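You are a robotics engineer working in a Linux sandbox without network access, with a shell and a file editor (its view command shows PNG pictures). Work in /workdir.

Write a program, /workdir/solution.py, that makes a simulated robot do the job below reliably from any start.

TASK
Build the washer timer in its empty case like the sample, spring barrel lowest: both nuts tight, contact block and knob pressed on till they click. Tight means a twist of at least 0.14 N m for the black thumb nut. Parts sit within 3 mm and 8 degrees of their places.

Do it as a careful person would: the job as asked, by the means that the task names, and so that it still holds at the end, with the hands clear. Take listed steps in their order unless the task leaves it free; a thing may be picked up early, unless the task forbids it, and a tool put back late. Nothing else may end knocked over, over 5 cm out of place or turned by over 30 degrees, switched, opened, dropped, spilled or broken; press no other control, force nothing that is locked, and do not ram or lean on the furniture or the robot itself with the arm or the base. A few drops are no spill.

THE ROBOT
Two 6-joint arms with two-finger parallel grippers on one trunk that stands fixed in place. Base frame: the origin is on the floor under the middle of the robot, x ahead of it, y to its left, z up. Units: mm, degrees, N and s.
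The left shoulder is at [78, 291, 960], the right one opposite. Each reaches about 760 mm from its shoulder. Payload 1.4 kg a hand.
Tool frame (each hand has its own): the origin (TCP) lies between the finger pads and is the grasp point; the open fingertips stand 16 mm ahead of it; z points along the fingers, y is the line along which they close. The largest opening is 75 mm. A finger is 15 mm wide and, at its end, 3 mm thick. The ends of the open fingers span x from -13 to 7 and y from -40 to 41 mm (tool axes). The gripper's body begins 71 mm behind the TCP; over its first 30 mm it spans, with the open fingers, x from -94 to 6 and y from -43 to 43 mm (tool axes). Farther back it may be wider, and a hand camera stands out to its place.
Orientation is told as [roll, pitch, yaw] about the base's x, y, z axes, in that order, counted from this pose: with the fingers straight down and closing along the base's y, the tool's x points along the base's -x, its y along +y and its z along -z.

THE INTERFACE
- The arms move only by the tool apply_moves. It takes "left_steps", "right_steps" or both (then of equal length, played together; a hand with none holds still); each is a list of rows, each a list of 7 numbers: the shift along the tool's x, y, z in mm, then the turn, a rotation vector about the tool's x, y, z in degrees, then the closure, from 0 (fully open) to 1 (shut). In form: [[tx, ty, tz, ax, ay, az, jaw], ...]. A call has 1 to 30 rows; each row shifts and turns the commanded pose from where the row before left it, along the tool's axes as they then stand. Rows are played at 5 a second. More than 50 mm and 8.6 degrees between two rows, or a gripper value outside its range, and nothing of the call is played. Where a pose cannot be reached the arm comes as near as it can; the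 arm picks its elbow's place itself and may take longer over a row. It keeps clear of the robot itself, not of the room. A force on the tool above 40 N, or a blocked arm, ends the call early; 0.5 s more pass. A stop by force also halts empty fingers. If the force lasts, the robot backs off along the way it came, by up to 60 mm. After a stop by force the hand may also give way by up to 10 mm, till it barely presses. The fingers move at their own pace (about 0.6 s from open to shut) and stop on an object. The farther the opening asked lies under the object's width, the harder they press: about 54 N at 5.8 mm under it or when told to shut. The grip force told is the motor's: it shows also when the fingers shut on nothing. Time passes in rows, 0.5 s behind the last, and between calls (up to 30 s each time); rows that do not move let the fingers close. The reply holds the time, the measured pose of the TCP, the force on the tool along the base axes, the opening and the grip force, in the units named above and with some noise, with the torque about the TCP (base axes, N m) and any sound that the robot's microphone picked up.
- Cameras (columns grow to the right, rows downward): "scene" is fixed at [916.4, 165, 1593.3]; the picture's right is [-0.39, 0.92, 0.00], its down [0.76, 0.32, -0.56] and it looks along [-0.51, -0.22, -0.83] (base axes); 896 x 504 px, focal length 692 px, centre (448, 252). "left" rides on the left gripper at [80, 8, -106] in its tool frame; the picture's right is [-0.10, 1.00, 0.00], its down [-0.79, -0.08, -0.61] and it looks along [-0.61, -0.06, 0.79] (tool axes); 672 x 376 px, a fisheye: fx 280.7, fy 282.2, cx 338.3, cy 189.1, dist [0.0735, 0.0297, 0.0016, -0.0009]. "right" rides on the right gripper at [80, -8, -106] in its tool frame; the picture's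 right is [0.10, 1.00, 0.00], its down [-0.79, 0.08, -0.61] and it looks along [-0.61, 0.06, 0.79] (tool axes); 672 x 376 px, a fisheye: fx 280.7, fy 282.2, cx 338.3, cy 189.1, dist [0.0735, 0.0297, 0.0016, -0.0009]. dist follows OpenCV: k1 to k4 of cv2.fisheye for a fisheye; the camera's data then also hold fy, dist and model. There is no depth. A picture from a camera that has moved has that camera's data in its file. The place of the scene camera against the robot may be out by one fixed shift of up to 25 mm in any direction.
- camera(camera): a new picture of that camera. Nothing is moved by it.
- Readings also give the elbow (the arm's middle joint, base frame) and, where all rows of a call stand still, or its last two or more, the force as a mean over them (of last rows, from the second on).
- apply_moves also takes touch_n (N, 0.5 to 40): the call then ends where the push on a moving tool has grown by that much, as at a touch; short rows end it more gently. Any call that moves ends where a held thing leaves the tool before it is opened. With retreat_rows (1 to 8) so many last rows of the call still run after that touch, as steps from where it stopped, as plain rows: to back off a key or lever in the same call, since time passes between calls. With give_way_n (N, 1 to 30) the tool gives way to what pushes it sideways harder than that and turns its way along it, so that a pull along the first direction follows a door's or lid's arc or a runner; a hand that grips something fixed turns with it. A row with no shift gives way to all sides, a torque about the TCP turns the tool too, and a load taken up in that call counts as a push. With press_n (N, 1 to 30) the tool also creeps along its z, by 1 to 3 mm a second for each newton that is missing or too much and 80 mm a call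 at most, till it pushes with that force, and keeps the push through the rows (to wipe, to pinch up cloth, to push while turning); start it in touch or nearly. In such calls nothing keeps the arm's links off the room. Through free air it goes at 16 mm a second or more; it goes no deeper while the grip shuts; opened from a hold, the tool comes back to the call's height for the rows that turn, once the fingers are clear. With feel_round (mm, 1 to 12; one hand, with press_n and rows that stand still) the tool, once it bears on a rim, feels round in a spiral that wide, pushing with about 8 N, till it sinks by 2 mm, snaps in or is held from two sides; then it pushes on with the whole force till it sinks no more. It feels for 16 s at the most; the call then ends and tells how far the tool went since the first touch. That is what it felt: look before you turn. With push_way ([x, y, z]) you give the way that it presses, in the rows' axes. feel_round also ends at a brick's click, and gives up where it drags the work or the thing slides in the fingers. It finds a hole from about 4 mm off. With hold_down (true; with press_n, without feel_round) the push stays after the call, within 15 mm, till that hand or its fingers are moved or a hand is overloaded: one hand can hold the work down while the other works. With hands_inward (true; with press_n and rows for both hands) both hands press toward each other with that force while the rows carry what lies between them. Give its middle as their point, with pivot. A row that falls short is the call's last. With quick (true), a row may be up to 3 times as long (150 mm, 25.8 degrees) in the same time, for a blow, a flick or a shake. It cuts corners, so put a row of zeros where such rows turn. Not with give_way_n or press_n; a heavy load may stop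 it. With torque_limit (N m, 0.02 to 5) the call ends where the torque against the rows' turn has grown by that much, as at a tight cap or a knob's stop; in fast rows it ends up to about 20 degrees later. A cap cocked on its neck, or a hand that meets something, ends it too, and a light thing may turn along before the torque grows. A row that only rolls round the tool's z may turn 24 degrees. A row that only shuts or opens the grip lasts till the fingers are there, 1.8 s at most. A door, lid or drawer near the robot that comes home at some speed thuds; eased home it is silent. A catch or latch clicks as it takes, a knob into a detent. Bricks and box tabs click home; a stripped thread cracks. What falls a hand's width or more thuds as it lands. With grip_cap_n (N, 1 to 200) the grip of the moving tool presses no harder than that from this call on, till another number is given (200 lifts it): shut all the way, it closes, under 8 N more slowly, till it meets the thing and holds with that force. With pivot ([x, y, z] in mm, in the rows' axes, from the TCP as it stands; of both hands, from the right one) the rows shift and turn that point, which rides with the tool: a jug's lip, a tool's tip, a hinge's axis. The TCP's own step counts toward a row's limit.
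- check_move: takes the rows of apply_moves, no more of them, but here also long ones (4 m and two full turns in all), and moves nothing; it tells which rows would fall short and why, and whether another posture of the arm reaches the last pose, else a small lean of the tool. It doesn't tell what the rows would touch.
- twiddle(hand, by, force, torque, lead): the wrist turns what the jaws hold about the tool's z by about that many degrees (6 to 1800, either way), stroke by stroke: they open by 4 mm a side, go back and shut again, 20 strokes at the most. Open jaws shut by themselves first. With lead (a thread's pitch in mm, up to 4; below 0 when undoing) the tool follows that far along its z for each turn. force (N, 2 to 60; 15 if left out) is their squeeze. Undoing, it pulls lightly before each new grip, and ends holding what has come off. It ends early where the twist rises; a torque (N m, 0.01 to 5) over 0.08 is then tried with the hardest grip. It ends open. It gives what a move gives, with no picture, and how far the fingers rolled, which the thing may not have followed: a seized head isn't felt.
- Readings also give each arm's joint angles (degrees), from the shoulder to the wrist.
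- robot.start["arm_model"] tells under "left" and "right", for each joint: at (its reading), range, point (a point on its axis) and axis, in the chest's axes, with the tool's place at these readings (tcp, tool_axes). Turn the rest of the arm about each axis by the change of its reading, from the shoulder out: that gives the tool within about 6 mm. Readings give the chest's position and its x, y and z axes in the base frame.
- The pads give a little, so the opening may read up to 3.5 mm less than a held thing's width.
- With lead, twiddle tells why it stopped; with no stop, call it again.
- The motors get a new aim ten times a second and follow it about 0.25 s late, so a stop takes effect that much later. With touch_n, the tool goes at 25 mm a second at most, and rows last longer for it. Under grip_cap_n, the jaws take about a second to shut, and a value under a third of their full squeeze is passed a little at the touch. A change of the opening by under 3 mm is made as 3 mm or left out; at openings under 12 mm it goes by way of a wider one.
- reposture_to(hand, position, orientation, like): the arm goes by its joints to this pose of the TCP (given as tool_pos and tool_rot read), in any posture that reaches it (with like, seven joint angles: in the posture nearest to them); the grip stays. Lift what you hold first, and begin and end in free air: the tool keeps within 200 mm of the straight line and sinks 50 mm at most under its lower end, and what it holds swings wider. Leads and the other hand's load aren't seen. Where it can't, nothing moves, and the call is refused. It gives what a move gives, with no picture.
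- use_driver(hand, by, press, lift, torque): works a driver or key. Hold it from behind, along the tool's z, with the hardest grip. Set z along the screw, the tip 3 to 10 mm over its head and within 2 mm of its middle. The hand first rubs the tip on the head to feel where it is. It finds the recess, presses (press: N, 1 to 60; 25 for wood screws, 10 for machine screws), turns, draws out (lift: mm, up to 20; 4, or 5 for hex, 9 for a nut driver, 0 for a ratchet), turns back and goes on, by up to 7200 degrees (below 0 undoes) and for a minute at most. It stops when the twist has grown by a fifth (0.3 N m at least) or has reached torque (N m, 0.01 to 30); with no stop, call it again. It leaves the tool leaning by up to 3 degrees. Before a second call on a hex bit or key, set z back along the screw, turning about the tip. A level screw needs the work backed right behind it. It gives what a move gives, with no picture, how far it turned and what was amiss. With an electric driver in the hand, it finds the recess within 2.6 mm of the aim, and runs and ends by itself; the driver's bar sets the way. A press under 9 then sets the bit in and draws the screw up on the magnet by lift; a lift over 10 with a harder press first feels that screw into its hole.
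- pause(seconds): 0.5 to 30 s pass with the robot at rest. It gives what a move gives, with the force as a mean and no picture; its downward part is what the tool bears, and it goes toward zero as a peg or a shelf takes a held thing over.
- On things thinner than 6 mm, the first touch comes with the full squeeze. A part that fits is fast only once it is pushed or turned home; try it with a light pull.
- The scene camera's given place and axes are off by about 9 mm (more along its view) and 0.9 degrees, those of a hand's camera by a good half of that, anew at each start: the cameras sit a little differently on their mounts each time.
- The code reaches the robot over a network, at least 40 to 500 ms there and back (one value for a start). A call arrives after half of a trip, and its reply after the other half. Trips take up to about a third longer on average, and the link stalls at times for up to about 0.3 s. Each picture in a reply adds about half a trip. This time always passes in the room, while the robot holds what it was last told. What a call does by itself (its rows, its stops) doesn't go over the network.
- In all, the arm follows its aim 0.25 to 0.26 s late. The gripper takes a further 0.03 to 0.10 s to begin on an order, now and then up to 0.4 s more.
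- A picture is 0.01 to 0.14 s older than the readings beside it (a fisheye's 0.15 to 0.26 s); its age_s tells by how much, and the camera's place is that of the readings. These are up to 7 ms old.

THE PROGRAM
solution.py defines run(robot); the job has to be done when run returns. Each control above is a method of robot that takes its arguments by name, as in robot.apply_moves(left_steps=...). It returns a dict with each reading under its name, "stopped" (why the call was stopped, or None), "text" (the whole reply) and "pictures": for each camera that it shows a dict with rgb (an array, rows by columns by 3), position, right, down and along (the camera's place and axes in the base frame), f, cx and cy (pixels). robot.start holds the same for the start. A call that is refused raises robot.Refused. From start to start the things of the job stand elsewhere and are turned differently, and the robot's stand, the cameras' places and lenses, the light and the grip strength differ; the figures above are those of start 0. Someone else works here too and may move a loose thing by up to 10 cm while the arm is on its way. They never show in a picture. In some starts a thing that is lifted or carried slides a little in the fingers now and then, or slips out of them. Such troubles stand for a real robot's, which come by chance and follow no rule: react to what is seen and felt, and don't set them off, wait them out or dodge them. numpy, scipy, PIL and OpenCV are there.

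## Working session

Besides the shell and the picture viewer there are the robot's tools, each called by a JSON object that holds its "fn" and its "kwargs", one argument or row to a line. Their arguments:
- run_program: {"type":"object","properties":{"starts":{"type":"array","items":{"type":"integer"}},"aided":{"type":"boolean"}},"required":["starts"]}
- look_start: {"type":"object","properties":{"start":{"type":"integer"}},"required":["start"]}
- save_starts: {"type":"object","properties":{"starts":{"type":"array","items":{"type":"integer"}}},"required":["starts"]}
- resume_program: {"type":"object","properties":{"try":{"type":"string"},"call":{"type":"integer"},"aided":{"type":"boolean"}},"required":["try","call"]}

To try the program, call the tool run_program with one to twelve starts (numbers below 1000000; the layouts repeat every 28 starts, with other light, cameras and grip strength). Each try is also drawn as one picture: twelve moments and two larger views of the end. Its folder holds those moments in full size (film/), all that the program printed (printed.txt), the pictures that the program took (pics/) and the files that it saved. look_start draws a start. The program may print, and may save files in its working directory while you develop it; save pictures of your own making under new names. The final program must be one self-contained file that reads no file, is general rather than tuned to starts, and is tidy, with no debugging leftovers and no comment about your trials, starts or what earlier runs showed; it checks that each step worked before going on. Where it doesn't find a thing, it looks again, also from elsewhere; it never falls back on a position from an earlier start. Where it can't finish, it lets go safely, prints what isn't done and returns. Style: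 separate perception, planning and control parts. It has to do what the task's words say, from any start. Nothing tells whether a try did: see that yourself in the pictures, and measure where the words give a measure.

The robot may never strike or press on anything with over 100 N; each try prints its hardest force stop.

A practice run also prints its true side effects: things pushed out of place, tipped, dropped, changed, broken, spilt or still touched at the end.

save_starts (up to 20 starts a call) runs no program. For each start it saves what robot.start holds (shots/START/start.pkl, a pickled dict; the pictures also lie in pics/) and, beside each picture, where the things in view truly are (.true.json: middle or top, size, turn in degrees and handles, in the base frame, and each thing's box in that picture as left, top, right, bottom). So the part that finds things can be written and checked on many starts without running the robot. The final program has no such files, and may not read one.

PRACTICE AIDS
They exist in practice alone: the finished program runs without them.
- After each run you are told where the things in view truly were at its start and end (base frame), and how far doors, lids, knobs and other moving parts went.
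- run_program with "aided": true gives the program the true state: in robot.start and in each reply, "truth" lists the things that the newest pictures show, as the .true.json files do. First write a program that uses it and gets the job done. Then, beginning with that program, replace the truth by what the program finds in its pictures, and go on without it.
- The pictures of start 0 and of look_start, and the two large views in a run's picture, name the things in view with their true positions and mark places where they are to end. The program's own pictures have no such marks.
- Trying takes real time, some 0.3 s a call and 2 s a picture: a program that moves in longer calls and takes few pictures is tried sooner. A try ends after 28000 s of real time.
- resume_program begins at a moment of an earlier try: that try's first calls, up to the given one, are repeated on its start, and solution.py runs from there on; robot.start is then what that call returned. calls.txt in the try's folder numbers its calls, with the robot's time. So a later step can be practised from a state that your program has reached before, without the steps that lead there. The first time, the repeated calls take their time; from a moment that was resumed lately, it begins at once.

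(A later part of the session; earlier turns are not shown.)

```bash
cd /workdir; ls; wc -l src/* tests/* dev/*.py; cat build.sh; cat src/10_geometry.py
```

```text
bak
build.sh
dev
pics
runs
shots
solution.py
src
start0
tests
v
   217 src/10_geometry.py
   184 src/15_things.py
   267 src/20_tracking.py
   150 src/30_kinematics.py
   152 src/35_planning.py
   195 src/50_arm.py
    76 tests/common.py
    31 tests/rec.py
    67 tests/t1.py
    20 tests/t2.py
    30 tests/t3.py
    24 tests/t4.py
    20 tests/t5.py
    37 dev/b2.py
    40 dev/b3.py
    14 dev/b4.py
    27 dev/b5.py
   115 dev/base.py
    49 dev/bundle.py
    11 dev/c1.py
    10 dev/c2.py
    11 dev/c3.py
    16 dev/c4.py
     8 dev/c5.py
     7 dev/c6.py
    16 dev/c7.py
    58 dev/casem.py
   162 dev/eng.py
    32 dev/fake.py
    33 dev/fing.py
    21 dev/fit1.py
    15 dev/jl.py
    30 dev/lib.py
    17 dev/mont.py
     6 dev/pics.py
    37 dev/plans.py
    37 dev/reach.py
    14 dev/replay.py
    19 dev/views8.py
  2275 total
#!/bin/bash
cd /workdir; cat src/[0-9]*.py "$@" > solution.py; python3 -c "import ast;ast.parse(open('solution.py').read())"; wc -l solution.py
"""Builds the washer timer in its empty case.

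Lengths are in mm, angles in degrees. Poses are 4x4 matrices in the case frame: its origin lies on
the mat under the middle of the empty case, x points away from the contact block's side, y from the
sample to the empty case, z up.
"""
from dataclasses import dataclass, field

import cv2
import numpy as np
from scipy.spatial.transform import Rotation


# ======================================================================================
# Geometry
# ======================================================================================

UP = np.array([0.0, 0.0, 1.0])


def turn(vector):
    """Rotation matrices of rotation vectors."""
    vector = np.asarray(vector, float)
    flat = Rotation.from_rotvec(np.radians(vector.reshape(-1, 3))).as_matrix()
    return flat.reshape(vector.shape[:-1] + (3, 3))


def rotvec(axes):
    """Rotation vectors of rotation matrices."""
    flat = Rotation.from_matrix(axes.reshape(-1, 3, 3)).as_rotvec(degrees=True)
    return flat.reshape(axes.shape[:-1])


def frame(axes=np.eye(3), origin=(0, 0, 0)):
    origin = np.asarray(origin, float)
    pose = np.zeros(np.broadcast_shapes(axes.shape[:-2], origin.shape[:-1]) + (4, 4))
    pose[..., :3, :3] = axes
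    pose[..., :3, 3] = origin
    pose[..., 3, 3] = 1
    return pose


def inverse(pose):
    back = np.swapaxes(pose[..., :3, :3], -1, -2)
    return frame(back, -(back @ pose[..., :3, 3:])[..., 0])


def moved(pose, points):
    points = np.asarray(points, float)
    if pose.ndim == 2:
        return points @ pose[:3, :3].T + pose[:3, 3]
    return points @ np.swapaxes(pose[..., :3, :3], -1, -2) + pose[..., None, :3, 3]


def nudge(step):
    """The pose of a shift and a rotation vector."""
    step = np.asarray(step, float)
    return frame(turn(step[..., 3:]), step[..., :3])


def step_of(pose):
    """The shift and the rotation vector of a pose."""
    return np.concatenate([pose[..., :3, 3], rotvec(pose[..., :3, :3])], -1)


def shifted(pose, shift):
    return frame(pose[..., :3, :3], pose[..., :3, 3] + shift)


def raised(pose, height):
    return shifted(pose, UP * height)


def about_z(angle):
    return turn(np.asarray(angle, float)[..., None] * UP)


def upright(origin, yaw=0.0):
    return frame(about_z(yaw), origin)


def yaw_of(pose):
    return np.degrees(np.arctan2(pose[..., 1, 0], pose[..., 0, 0]))


def lean_of(pose):
    return np.degrees(np.arccos(np.clip(pose[..., 2, 2], -1, 1)))


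def wrapped(angle):
    return (angle + 180) % 360 - 180


def length(vectors):
    return np.linalg.norm(vectors, axis=-1)


def unit(vectors):
    return vectors / np.maximum(length(vectors), 1e-9)[..., None]


def between(start, end, share):
    """Poses on the straight way from start to end."""
    share = np.asarray(share, float)[..., None]
    axes = turn(share * rotvec(end[:3, :3] @ start[:3, :3].T)) @ start[:3, :3]
    return frame(axes, start[:3, 3] + share * (end[:3, 3] - start[:3, 3]))


FINGERS_DOWN = np.diag([-1.0, 1.0, -1.0])


def tool_axes(tilt, heading):
    """Fingers that close level and lean by tilt towards the heading; the camera is behind them."""
    return about_z(heading) @ turn(np.asarray(tilt, float)[..., None] * (0, -1, 0)) @ FINGERS_DOWN


class Solid:
    """A rigid thing made of boxes (x0, x1, y0, y1, z0, z1, stuff) and of cylinders along z
    (x, y, radius, z0, z1, stuff)."""

    def __init__(self, boxes=(), cylinders=(), spacing=3.0):
        self.boxes = np.array([b[:6] for b in boxes], float).reshape(-1, 3, 2)
        self.cylinders = np.array([c[:5] for c in cylinders], float).reshape(-1, 5)
        self.stuff = np.array([STUFFS.index(p[-1]) for p in (*boxes, *cylinders)])
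        self._lay_edges(spacing)
        self.middle = (self.points.min(0) + self.points.max(0)) / 2
        self.radius = length(self.points - self.middle).max() + 1

    def _lay_edges(self, spacing):
        def spread(count):
            count = max(2, int(count))
            return (np.arange(count) + 0.5) / count

        points, tangents, flanks = [], [], []
        for box in self.boxes:
            for axis in range(3):
                span = box[axis, 1] - box[axis, 0]
                along = box[axis, 0] + span * spread(span / spacing / (1 if span < 200 else 3))
                first, second = (a for a in range(3) if a != axis)
                for a in box[first]:
                    for b in box[second]:
                        edge = np.zeros((len(along), 3))
                        edge[:, axis], edge[:, first], edge[:, second] = along, a, b
                        points.append(edge)
                        tangents.append(np.tile(np.eye(3)[axis], (len(along), 1)))
        for x, y, radius, low, high in self.cylinders:
            angle = 2 * np.pi * spread(max(12, 2 * np.pi * radius / spacing))
            cos, sin = np.cos(angle), np.sin(angle)
            for z in (low, high):
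                points.append(np.c_[x + radius * cos, y + radius * sin, z + 0 * cos])
                tangents.append(np.c_[-sin, cos, 0 * cos])
            for share in spread(1.5 * (high - low) / spacing):
                flanks += [(x, y, radius, low + share * (high - low), side) for side in (-1, 1)]
        self.points, self.tangents = np.vstack(points), np.vstack(tangents)
        self.flanks = np.array(flanks).reshape(-1, 5)

    def hulls(self):
        """The corner points of each box and cylinder."""
        ring = np.exp(1j * np.linspace(0, 2 * np.pi, 16, endpoint=False))
        hulls = [np.stack(np.meshgrid(*box), -1).reshape(-1, 3) for box in self.boxes]
        for x, y, radius, *ends in self.cylinders:
            hulls.append(np.array([(x + p.real, y + p.imag, z) for p in radius * ring for z in ends]))
        return hulls

    def edges(self, eye):
        """Points and tangents of all edges, with the cylinders' outlines as seen from the eye."""
        x, y, radius, z, side = self.flanks.T
        away = np.hypot(eye[0] - x, eye[1] - y)
        angle = np.arctan2(eye[1] - y, eye[0] - x) + side * np.arccos(np.minimum(radius / away, 1))
        outline = np.c_[x + radius * np.cos(angle), y + radius * np.sin(angle), z]
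        return np.vstack([self.points, outline]), np.vstack([self.tangents, np.tile(UP, (len(x), 1))])

    def cast(self, eye, rays):
        """For each ray: the range of its first hit, the stuff there and the axis of the face."""
        reach = np.full(len(rays), np.inf)
        stuff = np.zeros(len(rays), int)
        face = np.full(len(rays), 2)
        slope = 1 / np.where(np.abs(rays) < 1e-9, 1e-9, rays)
        for box, kind in zip(self.boxes, self.stuff):
            a, b = (box[:, 0] - eye) * slope, (box[:, 1] - eye) * slope
            enter = np.minimum(a, b)
            near = enter.max(1)
            hit = (near < np.maximum(a, b).min(1)) & (near > 0) & (near < reach)
            reach[hit], stuff[hit], face[hit] = near[hit], kind, enter[hit].argmax(1)
        flat = np.maximum(rays[:, 0] ** 2 + rays[:, 1] ** 2, 1e-12)
        for (x, y, radius, low, high), kind in zip(self.cylinders, self.stuff[len(self.boxes):]):
            off = eye[:2] - (x, y)
            mid = -(rays[:, :2] @ off) / flat
            square = mid * mid - (off @ off - radius * radius) / flat
            k = np.flatnonzero(square > 0)
            half = np.sqrt(square[k])
            a, b = (low - eye[2]) * slope[k, 2], (high - eye[2]) * slope[k, 2]
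            cap = np.minimum(a, b)
            near = np.maximum(mid[k] - half, cap)
            hit = (near < np.minimum(mid[k] + half, np.maximum(a, b))) & (near > 0) & (near < reach[k])
            k = k[hit]
            reach[k], stuff[k], face[k] = near[hit], kind, np.where(near[hit] == cap[hit], 2, 0)
        return reach, stuff, face


def cast(bodies, eye, rays):
    """For each ray: the range of its first hit on (solid, pose) pairs, the stuff there, and if it faces up."""
    reach = np.full(len(rays), np.inf)
    stuff = np.zeros(len(rays), int)
    top = np.ones(len(rays), bool)
    for solid, pose in bodies:
        to_middle = moved(pose, solid.middle) - eye
        k = np.flatnonzero(to_middle @ to_middle - (rays @ to_middle) ** 2 < solid.radius ** 2)
        if len(k):
            found = solid.cast(moved(inverse(pose), eye), rays[k] @ pose[:3, :3])
            nearer = found[0] < reach[k]
            k = k[nearer]
            reach[k], stuff[k], face = (column[nearer] for column in found)
            top[k] = np.abs(pose[2, face]) > 0.7
    return reach, stuff, top
```

```bash
cd /workdir; cat src/15_things.py
```

```text
# ======================================================================================
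# What the things and the hand look like
# ======================================================================================

COLOURS = {
    "unknown": (np.nan,) * 3, "steel": (np.nan,) * 3, "wood": (.68, .52, .35), "tray": (.30, .30, .31),
    "mat": (.40, .50, .40), "white": (.85, .85, .83), "yellow": (.80, .62, .12), "blue": (.20, .32, .62),
    "brass": (.85, .62, .18), "red": (.70, .22, .20), "black": (.17, .17, .17), "cream": (.80, .78, .68),
    "brown": (.58, .36, .27), "grey": (.58, .58, .58), "clear": (.60, .63, .62), "bore": (.04, .04, .04),
}
STUFFS = list(COLOURS)
PALETTE = np.array(list(COLOURS.values()))

FLOOR = 15.0
POST_TOP = 52.7
PLATE_TOP = 56.7
STUD_TOP = 66.0
SHAFT_TOP = 67.7
POSTS = ((0.0, -60.0), (0.0, 60.0))
SHAFT = (0.0, 22.0)
POCKET = (-35.0, 22.0)
PINS = {"white": (8.07, -36.5, 16.5), "yellow": (-5.47, -17.5, 21.5), "blue": (15.3, -3.0, 26.5)}
PIN_LENGTH = 16.0


def walls(x, y, half_x, half_y, thick, low, high):
    return [(x - half_x, x - half_x + thick, y - half_y, y + half_y, low, high, "tray"),
            (x + half_x - thick, x + half_x, y - half_y, y + half_y, low, high, "tray"),
            (x - half_x, x + half_x, y - half_y, y - half_y + thick, low, high, "tray"),
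            (x - half_x, x + half_x, y + half_y - thick, y + half_y, low, high, "tray")]


def housing(x, y):
    boxes = [(x - 55.5, x + 55.5, y - 79.1, y + 79.1, 0, 12, "wood"),
             (x - 47.85, x + 47.85, y - 68.9, y + 68.9, 12, FLOOR, "tray")]
    return boxes + walls(x, y, 47.85, 68.9, 2.6, 12, 19.6)


def case_solid():
    cylinders = [(*SHAFT, 3, FLOOR, SHAFT_TOP, "steel")]
    cylinders += [(x, y, 3.1, 12, 12.8, "steel") for x in (-50, 50) for y in (-74, 74)]
    for x, y in POSTS:
        cylinders += [(x, y, 5, FLOOR, POST_TOP, "tray"), (x, y, 2, POST_TOP, STUD_TOP, "steel")]
    for x, y, seat in PINS.values():
        cylinders += [(x, y, 3.9, FLOOR, seat, "tray"), (x, y, 1.2, seat, seat + PIN_LENGTH, "steel")]
    return Solid(housing(0, 0) + walls(*POCKET, 9, 17, 2.7, FLOOR, 20.8), cylinders)


HERE = np.eye(4)
CASE = case_solid()
SAMPLE_AT = (8.0, -197.6)
MAT_EDGES = np.array([(-166.7, 75.5), (-295.2, 289.7)])
TABLE = -3.0
BENCH = Solid([(*MAT_EDGES.ravel(), TABLE, 0, "mat")] + housing(*SAMPLE_AT))
SIGN = Solid([(54, 64, -238, -158, 64, 95, "unknown"), (56, 66, -202, -194, 0, 95, "unknown")])
PLATE_AT = (-106.1, -194.7, 10.0)
TRESTLE = Solid([(-24, 24, y - 3.5, y + 3.5, -10, 0, "wood") for y in (-40, 40)])


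def ground_at(points):
    """The height of the mat or the table under points."""
    inside = (points[..., :2] > MAT_EDGES[:, 0]) & (points[..., :2] < MAT_EDGES[:, 1])
    return np.where(inside.all(-1), 0, TABLE)


# The rim of a finger's pad (x, z), from its tip backwards, and the finger's thickness along z.
PAD_RIM = np.array([(4.2, 15.6), (3.1, 15.2), (-0.1, 15), (-2.9, 14.4), (-7, 11), (-9.25, 9.5), (-12.3, 5.3),
                    (-16.1, 1.1), (-19.45, -2.9), (-22.8, -7), (-26.6, -10.6), (-30.5, -14.2)])
FINGER_BACK = 6.5
FINGER_THICKNESS = np.array([(13.6, 3.2), (9.8, 3.84), (5.3, 4.6), (0.6, 5.3), (-3, 6.1), (-6.8, 6.8),
                             (-10.8, 7.4), (-17.8, 9.9), (-24, 12.6), (-30.4, 14.9), (-35.2, 17.5),
                             (-53, 24.6)])
FINGERTIP = np.array([4.5, 0, 15.7])    # the lowest point of a leaning finger
FULL_OPENING = 75.0


def finger_lines(opening, side):
    """The far rim of a finger's pad and the near outer edge of the finger, in the tool frame."""
    rim = np.c_[PAD_RIM[:, 0], np.full(len(PAD_RIM), side * opening / 2), PAD_RIM[:, 1]]
    z, thickness = FINGER_THICKNESS.T
    return rim, np.c_[np.full(len(z), FINGER_BACK), side * (opening / 2 + thickness), z]




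def hand_points(opening):
    """Points over the fingers and, with some room to spare, over the gripper, its camera and the wrist."""
    points = []
    for z in (15.7, 14.4, *np.arange(12, -30, -3), *np.arange(-32, -72, -6)):
        front = np.interp(-z, [*-PAD_RIM[:, 1], 72], [*PAD_RIM[:, 0], -85])
        thickness = np.interp(-z, -FINGER_THICKNESS[:, 0], FINGER_THICKNESS[:, 1])
        for x in np.linspace(front, FINGER_BACK, int(min(2 + (FINGER_BACK - front) / 4, 9))):
            points += [(x, side * (opening / 2 + out), z) for side in (-1, 1) for out in (0, thickness)]
    points += [(x, y, -68) for x in np.linspace(-98, 10, 9) for y in np.linspace(-48, 48, 7)]
    ball = unit(np.array([(x, y, z) for x in (0, 1, 2) for y in (-2, -1, 0, 1, 2) for z in (-2, -1, 1, 2)]))
    for centre, radius in (((80, 0, -106), 27), ((20, 0, -130), 35), ((-44, 0, -190), 55)):
        points += list(centre + radius * ball)
    return np.array(points)


# ======================================================================================
# The parts and the ways to hold them
# ======================================================================================

@dataclass(eq=False)
class Part:
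    """A part of the timer. Its frame lies in the middle of its underside as it is built in."""
    name: str
    solid: Solid
    seat: np.ndarray        # its pose when built in
    entry: float            # how far over its seat it meets its pin, stud, shaft or pocket
    width: float            # between the fingers
    grips: np.ndarray       # tool poses in its frame
    round: bool = True
    ledge: bool = False     # the fingertips are set down beside what they grip
    teeth: float = 0.0      # their depth
    pose: np.ndarray = None
    built_in: bool = False

    def __post_init__(self):
        self.corners = np.vstack(self.solid.hulls())


def stack(bore, *discs):
    """A round solid from the radius of its bore and (radius, top, stuff) of its discs, the lowest first."""
    lows = [0] + [top for _, top, _ in discs]
    cylinders = [(0, 0, radius, low, top, stuff) for (radius, top, stuff), low in zip(discs, lows)]
    if bore:
        cylinders.append((0, 0, bore, lows[-1] - 0.1, lows[-1] + 0.02, "bore"))
    return Solid(cylinders=cylinders, spacing=1.5)


TILTS = np.arange(-10.0, 46, 5)


def pinches(tip, tilts=TILTS):
    """Tool poses whose pads shut on the z axis with the fingertips at that height."""
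    axes = tool_axes(tilts, 0.0)
    return frame(axes, np.c_[0.11 * tilts - 4.4, 0 * tilts, tip + 0 * tilts] - axes @ FINGERTIP)


def round_part(name, solid, place, peg_top, width, tip, **more):
    return Part(name, solid, upright(place), peg_top - place[2], width, pinches(tip), **more)


def gear(colour, radius):
    solid = stack(1.65, (radius, 4, colour), (6.37, 14, colour))
    return round_part(f"{colour} gear", solid, PINS[colour], PINS[colour][2] + PIN_LENGTH, 13, 5.5, teeth=2.2)


def contact_block():
    boxes = [(-6, 6, -14, 14, 0, 30, "brown")]
    for y in (-8.5, 0, 8.5):
        boxes += [(-6.3, -5.9, y - 2.3, y + 2.3, 10, 30.3, "brass"), (-6.3, 6, y - 2.3, y + 2.3, 29.9, 30.3, "brass")]
    axes = np.concatenate([tool_axes(np.arange(-140.0, 141, 5), heading) for heading in (0.0, 180.0)])
    grips = frame(axes, (-2, 0, 19) - axes @ (0.5, 0, 9.5))
    return Part("contact block", Solid(boxes, spacing=1.5), upright((*POCKET, FLOOR)), 5.8, 28, grips, round=False)


def top_plate():
    holes = [(x, y, radius, 3.9, 4.02, "bore") for (x, y), radius in zip((*POSTS, SHAFT), (3.05, 3.05, 3.5))]
    solid = Solid([(-20, 20, -71, 71, 0, 4, "clear")], holes, spacing=1.5)
    grips = [upright((0, y, 0), heading + skew) @ pinches(-2.5) for heading in (-90, 90)
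             for y, skew in ((-20, 0), (0, 0), (20, 0), (60, 0), (60, -15), (60, 15))]
    return Part("top plate", solid, upright((0, 0, POST_TOP)), SHAFT_TOP - POST_TOP, 40, np.concatenate(grips),
                round=False, ledge=True)


def timer_parts():
    """All parts in the order of building."""
    barrel = stack(3.5, (18.6, 12, "grey"), (7.2, 17, "grey"))
    brass = stack(3.7, (23, 4, "brass"), (7.4, 10, "brass"))
    nut = stack(3.3, (10, 12, "black"))
    knob = stack(0, (15.6, 16.5, "cream"), (13.6, 18.6, "cream"))
    return [round_part("spring barrel", barrel, (*SHAFT, FLOOR), SHAFT_TOP, 14.5, 12.2, ledge=True),
            gear("white", 13.95), gear("yellow", 16.95), gear("blue", 18.95),
            round_part("brass gear", brass, (*SHAFT, 32), SHAFT_TOP, 15, 4.2, ledge=True, teeth=2.2),
            round_part("switch cam", stack(3.5, (11.5, 8, "red")), (*SHAFT, 42), SHAFT_TOP, 25, 1.5, teeth=4),
            contact_block(), top_plate(),
            *(round_part("thumb nut", nut, (*post, PLATE_TOP), STUD_TOP, 20, 3) for post in POSTS),
            round_part("knob", knob, (*SHAFT, PLATE_TOP + 1), SHAFT_TOP, 32, 8)]


SAMPLE_PARTS = [(part.solid, shifted(part.seat, (*SAMPLE_AT, 0))) for part in timer_parts()] + [(SIGN, HERE)]
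```

```bash
cd /workdir; cat src/20_tracking.py src/30_kinematics.py
```

```text
# ======================================================================================
# Perception: pictures and the fitting of models to their edges
# ======================================================================================

class Picture:
    """A camera picture with its lens."""

    def __init__(self, data):
        self.image = data["rgb"].astype(np.float32) / 255
        self.linear = self.image ** 2.2
        self.focal = np.array([data["f"], data.get("fy", data["f"])])
        self.centre = np.array([data["cx"], data["cy"]]) - 0.5
        self.fisheye = data["dist"] if data.get("model") == "fisheye" else None
        axes = Rotation.from_matrix(np.array([data["right"], data["down"], data["along"]]).T)
        self.told = frame(axes.as_matrix(), data["position"])
        self.hidden = np.zeros(self.image.shape[:2], np.uint8)
        self.pose = None

    def _bend(self, angle):
        return angle * np.polyval([*self.fisheye[::-1], 1], angle * angle)

    def project(self, points):
        """Pixels of points in the camera's frame."""
        if self.fisheye is None:
            return points[..., :2] / np.maximum(points[..., 2:], 1e-3) * self.focal + self.centre
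        off_axis = np.maximum(length(points[..., :2]), 1e-9)
        bent = self._bend(np.minimum(np.arctan2(off_axis, points[..., 2]), 1.5))
        return points[..., :2] * (bent / off_axis)[..., None] * self.focal + self.centre

    def pixels(self, points):
        """Pixels of points in the case frame."""
        return self.project(moved(inverse(self.pose), points))

    def rays(self, pixels):
        flat = (pixels - self.centre) / self.focal
        if self.fisheye is None:
            return unit(np.concatenate([flat, np.ones_like(flat[..., :1])], -1))
        angles = np.linspace(0, 1.5, 1501)
        angle = np.interp(length(flat), self._bend(angles), angles)[..., None]
        return np.concatenate([unit(flat) * np.sin(angle), np.cos(angle)], -1)

    def shows(self, pixels, border=4):
        """Which pixels lie in the picture and are not hidden by the hand."""
        rows, columns = self.hidden.shape
        u, v = np.round(pixels[..., 0]).astype(int), np.round(pixels[..., 1]).astype(int)
        inside = (u >= border) & (u < columns - border) & (v >= border) & (v < rows - border)
        return inside & (self.hidden[np.where(inside, v, 0), np.where(inside, u, 0)] == 0)

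    def hide(self, points, margin=3):
        """Marks the outline of points in the camera's frame as hidden."""
        hull = cv2.convexHull(np.round(self.project(points)).astype(np.int32))
        cv2.fillConvexPoly(self.hidden, hull, 1)
        cv2.polylines(self.hidden, [hull], True, 1, 2 * margin)

    def hide_hand(self, mount, opening):
        """Marks the fingers and the gripper's body as hidden; mount is the camera in the tool frame."""
        to_camera = inverse(mount)
        for side in (-1, 1):
            rim, edge = finger_lines(opening, side)
            root = [(-75, side * opening / 2, -62), (FINGER_BACK, side * (opening / 2 + 25), -58)]
            self.hide(moved(to_camera, np.vstack([rim, edge[:7]])))
            self.hide(moved(to_camera, np.vstack([rim[5:], edge[6:], root])))
        wide = max(50, opening / 2 + 26)
        body = [(x, y, z) for x in (-94, 9) for y in np.linspace(-wide, wide, 7) for z in (-53, -110)]
        self.hide(moved(to_camera, body))


def sample(image, pixels):
    pixels = pixels.astype(np.float32)
    return cv2.remap(image, pixels[..., 0], pixels[..., 1], cv2.INTER_CUBIC, borderMode=cv2.BORDER_REPLICATE)


@dataclass
class Outline:
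    """Edge points that a picture should show."""
    points: np.ndarray      # in the frame of the tracked thing
    normals: np.ndarray     # in the picture
    contrast: np.ndarray    # change of colour along the normal; NaN where it is not known
    stuff: np.ndarray       # behind and ahead of the edge


def outline_of(picture, solids, pose, others=(), width=2.0, tops_only=False):
    """The visible, clean edges of solids that stand at pose among the other bodies."""
    to_camera = inverse(picture.pose) @ pose
    eye = picture.pose[:3, 3]
    bodies = [(solid, pose) for solid in solids] + list(others)
    edges = [solid.edges(inverse(to_camera)[:3, 3]) for solid in solids]
    points, tangents = (np.vstack(column) for column in zip(*edges))
    seen = moved(to_camera, points)
    pixels = picture.project(seen)
    along = (picture.project(seen + 0.1 * tangents @ to_camera[:3, :3].T) - pixels) * 10
    k = np.flatnonzero(picture.shows(pixels) & (seen[:, 2] > 10) & (length(along) > 0.25))
    sight = moved(pose, points[k]) - eye
    k = k[cast(bodies, eye, unit(sight))[0] > length(sight) - 0.3]
    normals = unit(along[k])[:, ::-1] * (-1, 1)
    probes = pixels[k, None] + np.array([-width, -0.25, 0.25, width])[:, None] * normals[:, None]
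    _, stuff, top = cast(bodies, eye, picture.rays(probes).reshape(-1, 3) @ picture.pose[:3, :3].T)
    stuff, top = stuff.reshape(-1, 4), top.reshape(-1, 4)
    look = 2 * stuff + top
    clean = (look[:, 1] != look[:, 2]) & (look[:, 0] == look[:, 1]) & (look[:, 2] == look[:, 3])
    if tops_only:
        clean &= (np.isin(stuff[:, 1:3], solids[0].stuff) & top[:, 1:3]).any(1)
    colour = PALETTE[stuff[:, 1:3]] * np.where(top[:, 1:3], 1, 0.5)[..., None]
    return Outline(points[k][clean], normals[clean], (colour[:, 1] - colour[:, 0])[clean], stuff[clean, 1:3])


def find_edges(image, pixels, normals, contrast, reach):
    """Offset along the normal and strength of the likeliest edge near each pixel of a linear image."""
    offsets = np.arange(-reach - 2, reach + 2.01, 0.5)
    line = pixels[:, None] + offsets[:, None] * normals[:, None]
    across = (normals[:, ::-1] * (-1, 1))[:, None]
    profile = sum(sample(image, line + side * across) for side in (-1, 0, 1)) / 3
    slope = (profile[:, 4:] - profile[:, :-4]) * 0.45 / (np.abs(profile).mean((1, 2), keepdims=True) + 0.01) ** 0.55
    offsets = offsets[2:-2]
    known = np.isfinite(contrast[:, 0])
    expected = np.where(known[:, None], contrast, 1)
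    expected = unit(expected - 0.7 * expected.mean(1, keepdims=True))
    strength = np.where(known[:, None], np.einsum("nkc,nc->nk", slope, expected), length(slope))
    inner = strength[:, 1:-1]
    peak = (inner >= strength[:, :-2]) & (inner > strength[:, 2:]) & (inner > 0)
    rank = np.where(peak, np.sqrt(np.abs(inner)) * np.exp(-0.5 * (offsets[1:-1] / reach) ** 2), 0)
    best, each = rank.argmax(1) + 1, np.arange(len(rank))
    before, at, after = (strength[each, best + k] for k in (-1, 0, 1))
    fine = 0.25 * np.clip((before - after) / np.minimum(before - 2 * at + after, -1e-9), -1, 1)
    return offsets[best] + fine, np.where(rank.max(1) > 0, at, 0)


@dataclass
class Fit:
    """The result of fitting a model to a picture."""
    pose: np.ndarray
    information: np.ndarray = field(default_factory=lambda: np.zeros((6, 6)))
    support: float = 0.0    # share of the expected edge points that were found
    count: int = 0          # number of the expected edge points


EDGE_NOISE = 0.8    # px; neighbouring edge points share their errors


def fit_edges(image, lens, start, doubt, outline_at, reaches):
    """Moves a pose (thing to camera) until its outline lies on the image's edges.

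    doubt is the covariance of the start as a step in the thing's own frame; outline_at gives the
    Outline for a pose; reaches are the search widths in pixels, round by round.
    """
    prior = np.linalg.inv(doubt)
    total, fit = np.zeros(6), Fit(start)
    for reach in reaches:
        pose = start @ nudge(total)
        outline = outline_at(pose)
        if len(outline.points) < 8:
            return Fit(start)
        pixels = lens.project(moved(pose, outline.points))
        offset, strength = find_edges(image, pixels, outline.normals, outline.contrast, reach)
        probes = pose @ nudge(np.eye(6) * 1e-3)
        slopes = np.einsum("kni,ni->nk", lens.project(moved(probes, outline.points)) - pixels, outline.normals) * 1e3
        trust = np.clip(strength / 0.08, 0, 1) ** 2
        step = np.zeros(6)
        for scale in np.geomspace(reach, max(0.4, reach / 5), 8):
            weight = trust / (1 + ((offset - slopes @ step) / scale) ** 2) ** 2 / max(EDGE_NOISE, scale / 2) ** 2
            information = slopes.T @ (slopes * weight[:, None])
            step = np.linalg.solve(information + prior, slopes.T @ (weight * offset) - prior @ total)
        total = step_of(nudge(total) @ nudge(step))
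        support = np.mean(trust * (np.abs(offset - slopes @ step) < 0.7))
        fit = Fit(start @ nudge(total), information, support, len(offset))
    return fit


def fit_thing(picture, solid, pose, doubt, others=(), reaches=(6, 3, 2, 1.5), teeth=0.0):
    """Fits the pose of a thing to a picture whose own pose is known; teeth of that depth are blurred away."""
    def outline_at(to_camera):
        return outline_of(picture, [solid], picture.pose @ to_camera, others, tops_only=True)

    start = inverse(picture.pose) @ pose
    blur = 0.35 * teeth * picture.focal[0] / length(start[:3, 3])
    image = cv2.GaussianBlur(picture.linear, (0, 0), blur) if blur > 0.5 else picture.linear
    fit = fit_edges(image, picture, start, doubt, outline_at, reaches)
    fit.pose = picture.pose @ fit.pose
    return fit


def adjoint(pose):
    """Turns a small step in the frame at pose into the same motion in the outer frame."""
    axes, (x, y, z) = pose[:3, :3], pose[:3, 3]
    lever = np.radians(np.array([[0, -z, y], [z, 0, -x], [-y, x, 0]]))
    return np.block([[axes, lever @ axes], [np.zeros((3, 3)), axes]])


def spread(shift, angle):
    """The covariance of a step from its standard deviations."""
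    return np.diag(np.r_[np.broadcast_to(shift, 3), np.broadcast_to(angle, 3)].astype(float) ** 2)


def fit_camera(picture, doubt, others=(), reaches=(6, 3, 2, 1.5)):
    """Fits the pose of a picture to the case, the sample and the mat."""
    guess = picture.pose
    to_case = adjoint(guess)

    def outline_at(to_camera):
        picture.pose = inverse(to_camera)
        return outline_of(picture, (CASE, BENCH), np.eye(4), others)

    fit = fit_edges(picture.linear, picture, inverse(guess), to_case @ doubt @ to_case.T, outline_at, reaches)
    picture.pose = guess
    pose = inverse(fit.pose)
    to_case = adjoint(pose)
    return Fit(pose, to_case.T @ fit.information @ to_case, fit.support, fit.count)


def woodiness(image):
    """How much each pixel looks like the case's wooden base."""
    logs = np.log(image + 0.03)
    red, green = logs[..., 0] - logs[..., 1], logs[..., 1] - logs[..., 2]
    return np.exp(-0.5 * (((red - 0.3) / 0.13) ** 2 + ((green - 0.38) / 0.17) ** 2)) * (image.max(2) > 0.12)


def search_camera(picture, doubt):
    """A rough pose of a picture within a wide doubt, from the outlines of the wooden bases."""
    outline = outline_of(picture, (CASE, BENCH), np.eye(4), width=0.5)
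    wooden = outline.stuff == STUFFS.index("wood")
    k = np.flatnonzero(wooden[:, 0] != wooden[:, 1])[::3]
    if len(k) < 10:
        return picture.pose
    inward = outline.normals[k] * np.where(wooden[k, 1:], 1, -1)
    wood, root = woodiness(picture.image).astype(np.float32), np.linalg.cholesky(doubt)
    random = np.random.default_rng(0)
    best = np.zeros(6)
    for blur, share in ((4, 1.2), (3, 0.4), (2, 0.15)):
        soft = cv2.GaussianBlur(wood, (0, 0), blur)
        steps = np.vstack([best, best + share * random.normal(size=(2000, 6)) @ root.T])
        pixels = picture.project(moved(inverse(picture.pose @ nudge(steps)), outline.points[k]))
        rise = sample(soft, pixels + 2 * inward) - sample(soft, pixels - (2 + blur) * inward)
        best = steps[(rise * picture.shows(pixels)).sum(1).argmax()]
    return picture.pose @ nudge(best)


def fit_mount(pictures, told_mount):
    """Where a hand's camera truly sits in the tool frame, from pictures with the fingers open."""
    lens, image = pictures[0], np.mean([p.linear for p in pictures], 0)
    points, tangents, outward = [], [], []
    for side in (-1, 1):
        for line, out in zip(finger_lines(FULL_OPENING, side), (-side, side)):
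            for share in (0.17, 0.5, 0.83):
                points.append(line[:-1] + share * np.diff(line, axis=0))
                tangents.append(unit(np.diff(line, axis=0)))
                outward.append(np.tile((0, out, 0), (len(line) - 1, 1)))
    points, tangents, outward = np.vstack(points), np.vstack(tangents), np.vstack(outward)

    def outline_at(pose):
        pixels = lens.project(moved(pose, points))
        normals = unit(lens.project(moved(pose, points + 0.1 * tangents)) - pixels)[:, ::-1] * (-1, 1)
        normals *= np.sign(np.sum(normals * (lens.project(moved(pose, points + outward)) - pixels), 1))[:, None]
        return Outline(points, normals, np.ones((len(points), 3)), None)

    start = inverse(told_mount)
    normals = outline_at(start).normals
    bright = cv2.GaussianBlur(np.log(image.max(2) + 0.02), (0, 0), 1.5)
    grid = np.arange(-15, 15.1, 1.5)
    starts = start @ frame(origin=np.stack(np.meshgrid(grid, grid, grid), -1).reshape(-1, 3))
    pixels = lens.project(moved(starts, points))
    rise = sample(bright, pixels + 2 * normals) - sample(bright, pixels - 2 * normals)
    start = starts[np.minimum(rise, 1).sum(1).argmax()]
    fit = fit_edges(image, lens, start, spread(5, 0.4), outline_at, (4, 3, 2, 1.5))
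    fit.pose = inverse(fit.pose)
    return fit


# ======================================================================================
# Planning: the arms' kinematics
# ======================================================================================

REAL_JOINTS = [0, 1, 3, 4, 5, 6]    # of the seven that the readings list
ELBOW = 2


class Chain:
    """An arm as its readings describe it, in the robot's base frame."""

    def __init__(self, model, chest):
        self.at = np.array(model["at"])[REAL_JOINTS]
        self.limits = np.array(model["range"])[REAL_JOINTS]
        self.points = np.array(model["point"])[REAL_JOINTS] + chest
        self.axes = unit(np.array(model["axis"])[REAL_JOINTS])
        tool = Rotation.from_matrix(np.array(model["tool_axes"]).T).as_matrix()
        self.tool = frame(tool, np.array(model["tcp"]) + chest)

        wrist = self.points[4] + self.axes[4] * (self.axes[4] @ (self.points[5] - self.points[4]))
        self.wrist, self.roll_axis = moved(inverse(self.tool), wrist), self.axes[5] @ tool
        plane = np.cross(self.axes[1], UP) + 1j * UP
        shoulder, upper, lower, link = np.diff([*self.points[:4], wrist], axis=0) @ plane
        self.links = shoulder, abs(upper), abs(lower), link / (self.axes[4] @ plane)
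        self.zeros = self._angles(self.tool) - self.at

    def walk(self, joints):
        """The tool's pose, and the axis and a point of each joint."""
        turns = turn((joints - self.at)[..., None] * self.axes)
        links = frame(turns, self.points - (turns @ self.points[..., None])[..., 0])
        pose, axes, points = np.broadcast_to(np.eye(4), joints.shape[:-1] + (4, 4)), [], []
        for k in range(6):
            axes.append(pose[..., :3, :3] @ self.axes[k])
            points.append(pose[..., :3, :3] @ self.points[k] + pose[..., :3, 3])
            pose = pose @ links[..., k, :, :]
        return pose @ self.tool, np.stack(axes, -2), np.stack(points, -2)

    def pose(self, joints):
        return self.walk(joints)[0]

    def _angles(self, poses):
        """Each joint's angle, counted from a zero of the arm's geometry; NaN out of reach."""
        roll_axis = poses[..., :3, :3] @ self.roll_axis
        wrist = poses[..., :3, :3] @ self.wrist + poses[..., :3, 3] - self.points[0]
        outward = unit(wrist * (1, 1, 0))
        pitch_axis = np.cross(UP, outward)
        swing_axis = unit(np.cross(pitch_axis, roll_axis))

        def in_plane(vector):
            return np.sum(vector * outward, -1) + 1j * vector[..., 2]

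        def about(axis, first, second):
            return np.arctan2(np.sum(axis * np.cross(first, second), -1), np.sum(first * second, -1))

        shoulder, upper, lower, link = self.links
        span = in_plane(wrist) - link * in_plane(swing_axis) - shoulder
        with np.errstate(invalid="ignore"):
            bend = np.arccos((np.abs(span) ** 2 - upper ** 2 - lower ** 2) / (2 * upper * lower))
            rise = np.angle(span) - np.angle(upper + lower * np.exp(-1j * bend))
        return np.degrees(np.stack([
            np.arctan2(outward[..., 1], outward[..., 0]) * np.sign(self.axes[0, 2]), -rise, bend,
            rise - bend - np.angle(in_plane(swing_axis)), about(swing_axis, pitch_axis, roll_axis),
            about(roll_axis, swing_axis, poses[..., :3, 0])], -1))

    def solve(self, poses):
        """The elbow-up joints for the poses; NaN out of reach."""
        middle = self.limits.mean(1)
        return middle + wrapped(self._angles(poses) - self.zeros - middle)


class ArmModel:
    """Where the fingers truly are for given joint readings; learnt from the hand's pictures.

    The state holds a step of the arm's stand, an offset for each joint, the sag of four joints under
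    the hand's weight, a step of the tool, and a last step that is forgotten as the arm moves on.
    """
    STAND, OFFSET, SAG, TOOL, LOCAL = slice(0, 6), slice(6, 12), slice(12, 16), slice(16, 22), slice(22, 28)
    LOCAL_DOUBT = spread(0.9, 0.25)
    STRETCHED = np.array([0.0, 80, 15, 50, 90, 0])

    def __init__(self, chain, stand):
        self.chain = chain
        self.shoulder = frame(origin=chain.points[1])
        self.stand = stand
        self.state = np.zeros(28)
        self.doubt = np.diag(np.r_[[20] * 3, [1.5] * 3, 1, 1, 1.5, 3, 3, 3, [1.5] * 4, [1.5] * 3, [0.6] * 3,
                                   np.zeros(6)] ** 2)
        self.doubt[self.LOCAL, self.LOCAL] = self.LOCAL_DOUBT
        self.seen_at = None

    def _memory(self, joints):
        if self.seen_at is None:
            return np.zeros(joints.shape[:-1])
        return np.exp(-0.5 * (length(joints - self.seen_at) / 25) ** 2 - 0.01)

    def _errors(self, joints, state=None):
        """The true stand, what is to be added to the joint readings, and the step of the tool."""
        if state is None:
            state = np.tile(self.state, joints.shape[:-1] + (1,))
            state[..., self.LOCAL] *= self._memory(joints)[..., None]
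        read, axes, points = self.chain.walk(joints)
        weight_at = moved(read, [(-44, 0, -120)])
        offset = state[..., self.OFFSET].copy()
        offset[..., 1:5] += state[..., self.SAG] * np.cross(axes, weight_at - points)[..., 1:5, 2] / 300
        stand = self.stand @ self.shoulder @ nudge(state[..., self.STAND]) @ inverse(self.shoulder)
        return stand, offset, nudge(state[..., self.TOOL] + state[..., self.LOCAL])

    def tool(self, joints, state=None):
        """The tool's pose in the case frame."""
        stand, offset, step = self._errors(joints, state)
        return stand @ self.chain.pose(joints + offset) @ step

    def joints_for(self, poses, rounds=3):
        """The joint readings at which the tool is at the poses; NaN out of reach."""
        joints = self.chain.at
        for _ in range(rounds):
            stand, offset, step = self._errors(np.where(np.isnan(joints), self.STRETCHED, joints))
            joints = self.chain.solve(inverse(stand) @ poses @ inverse(step)) - offset
        return joints

    def _slopes(self, joints, state):
        poses = self.tool(joints, state + np.vstack([np.zeros(28), 1e-3 * np.eye(28)]))
        return poses[0], step_of(inverse(poses[0]) @ poses[1:]).T * 1e3

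    def _carried_to(self, joints):
        keep = np.ones(28)
        keep[self.LOCAL] = memory = self._memory(joints)
        doubt = self.doubt * np.outer(keep, keep)
        doubt[self.LOCAL, self.LOCAL] += (1 - memory ** 2) * self.LOCAL_DOUBT
        return self.state * keep, doubt

    def doubt_at(self, joints):
        """The covariance of the tool's pose as a step in its own frame."""
        state, doubt = self._carried_to(joints)
        slopes = self._slopes(joints, state)[1]
        return slopes @ doubt @ slopes.T

    def learn(self, joints, tool, information):
        """Takes in a measured tool pose."""
        noise = np.linalg.inv(information + 1e-6 * np.eye(6)) + spread(0.1, 0.04)
        before, doubt = self._carried_to(joints)
        state = before
        for _ in range(4):
            pose, slopes = self._slopes(joints, state)
            gain = doubt @ slopes.T @ np.linalg.inv(slopes @ doubt @ slopes.T + noise)
            state = before + gain @ (step_of(inverse(pose) @ tool) + slopes @ (state - before))
        doubt = doubt - gain @ slopes @ doubt
        self.state, self.doubt, self.seen_at = state, (doubt + doubt.T) / 2, joints.copy()
```

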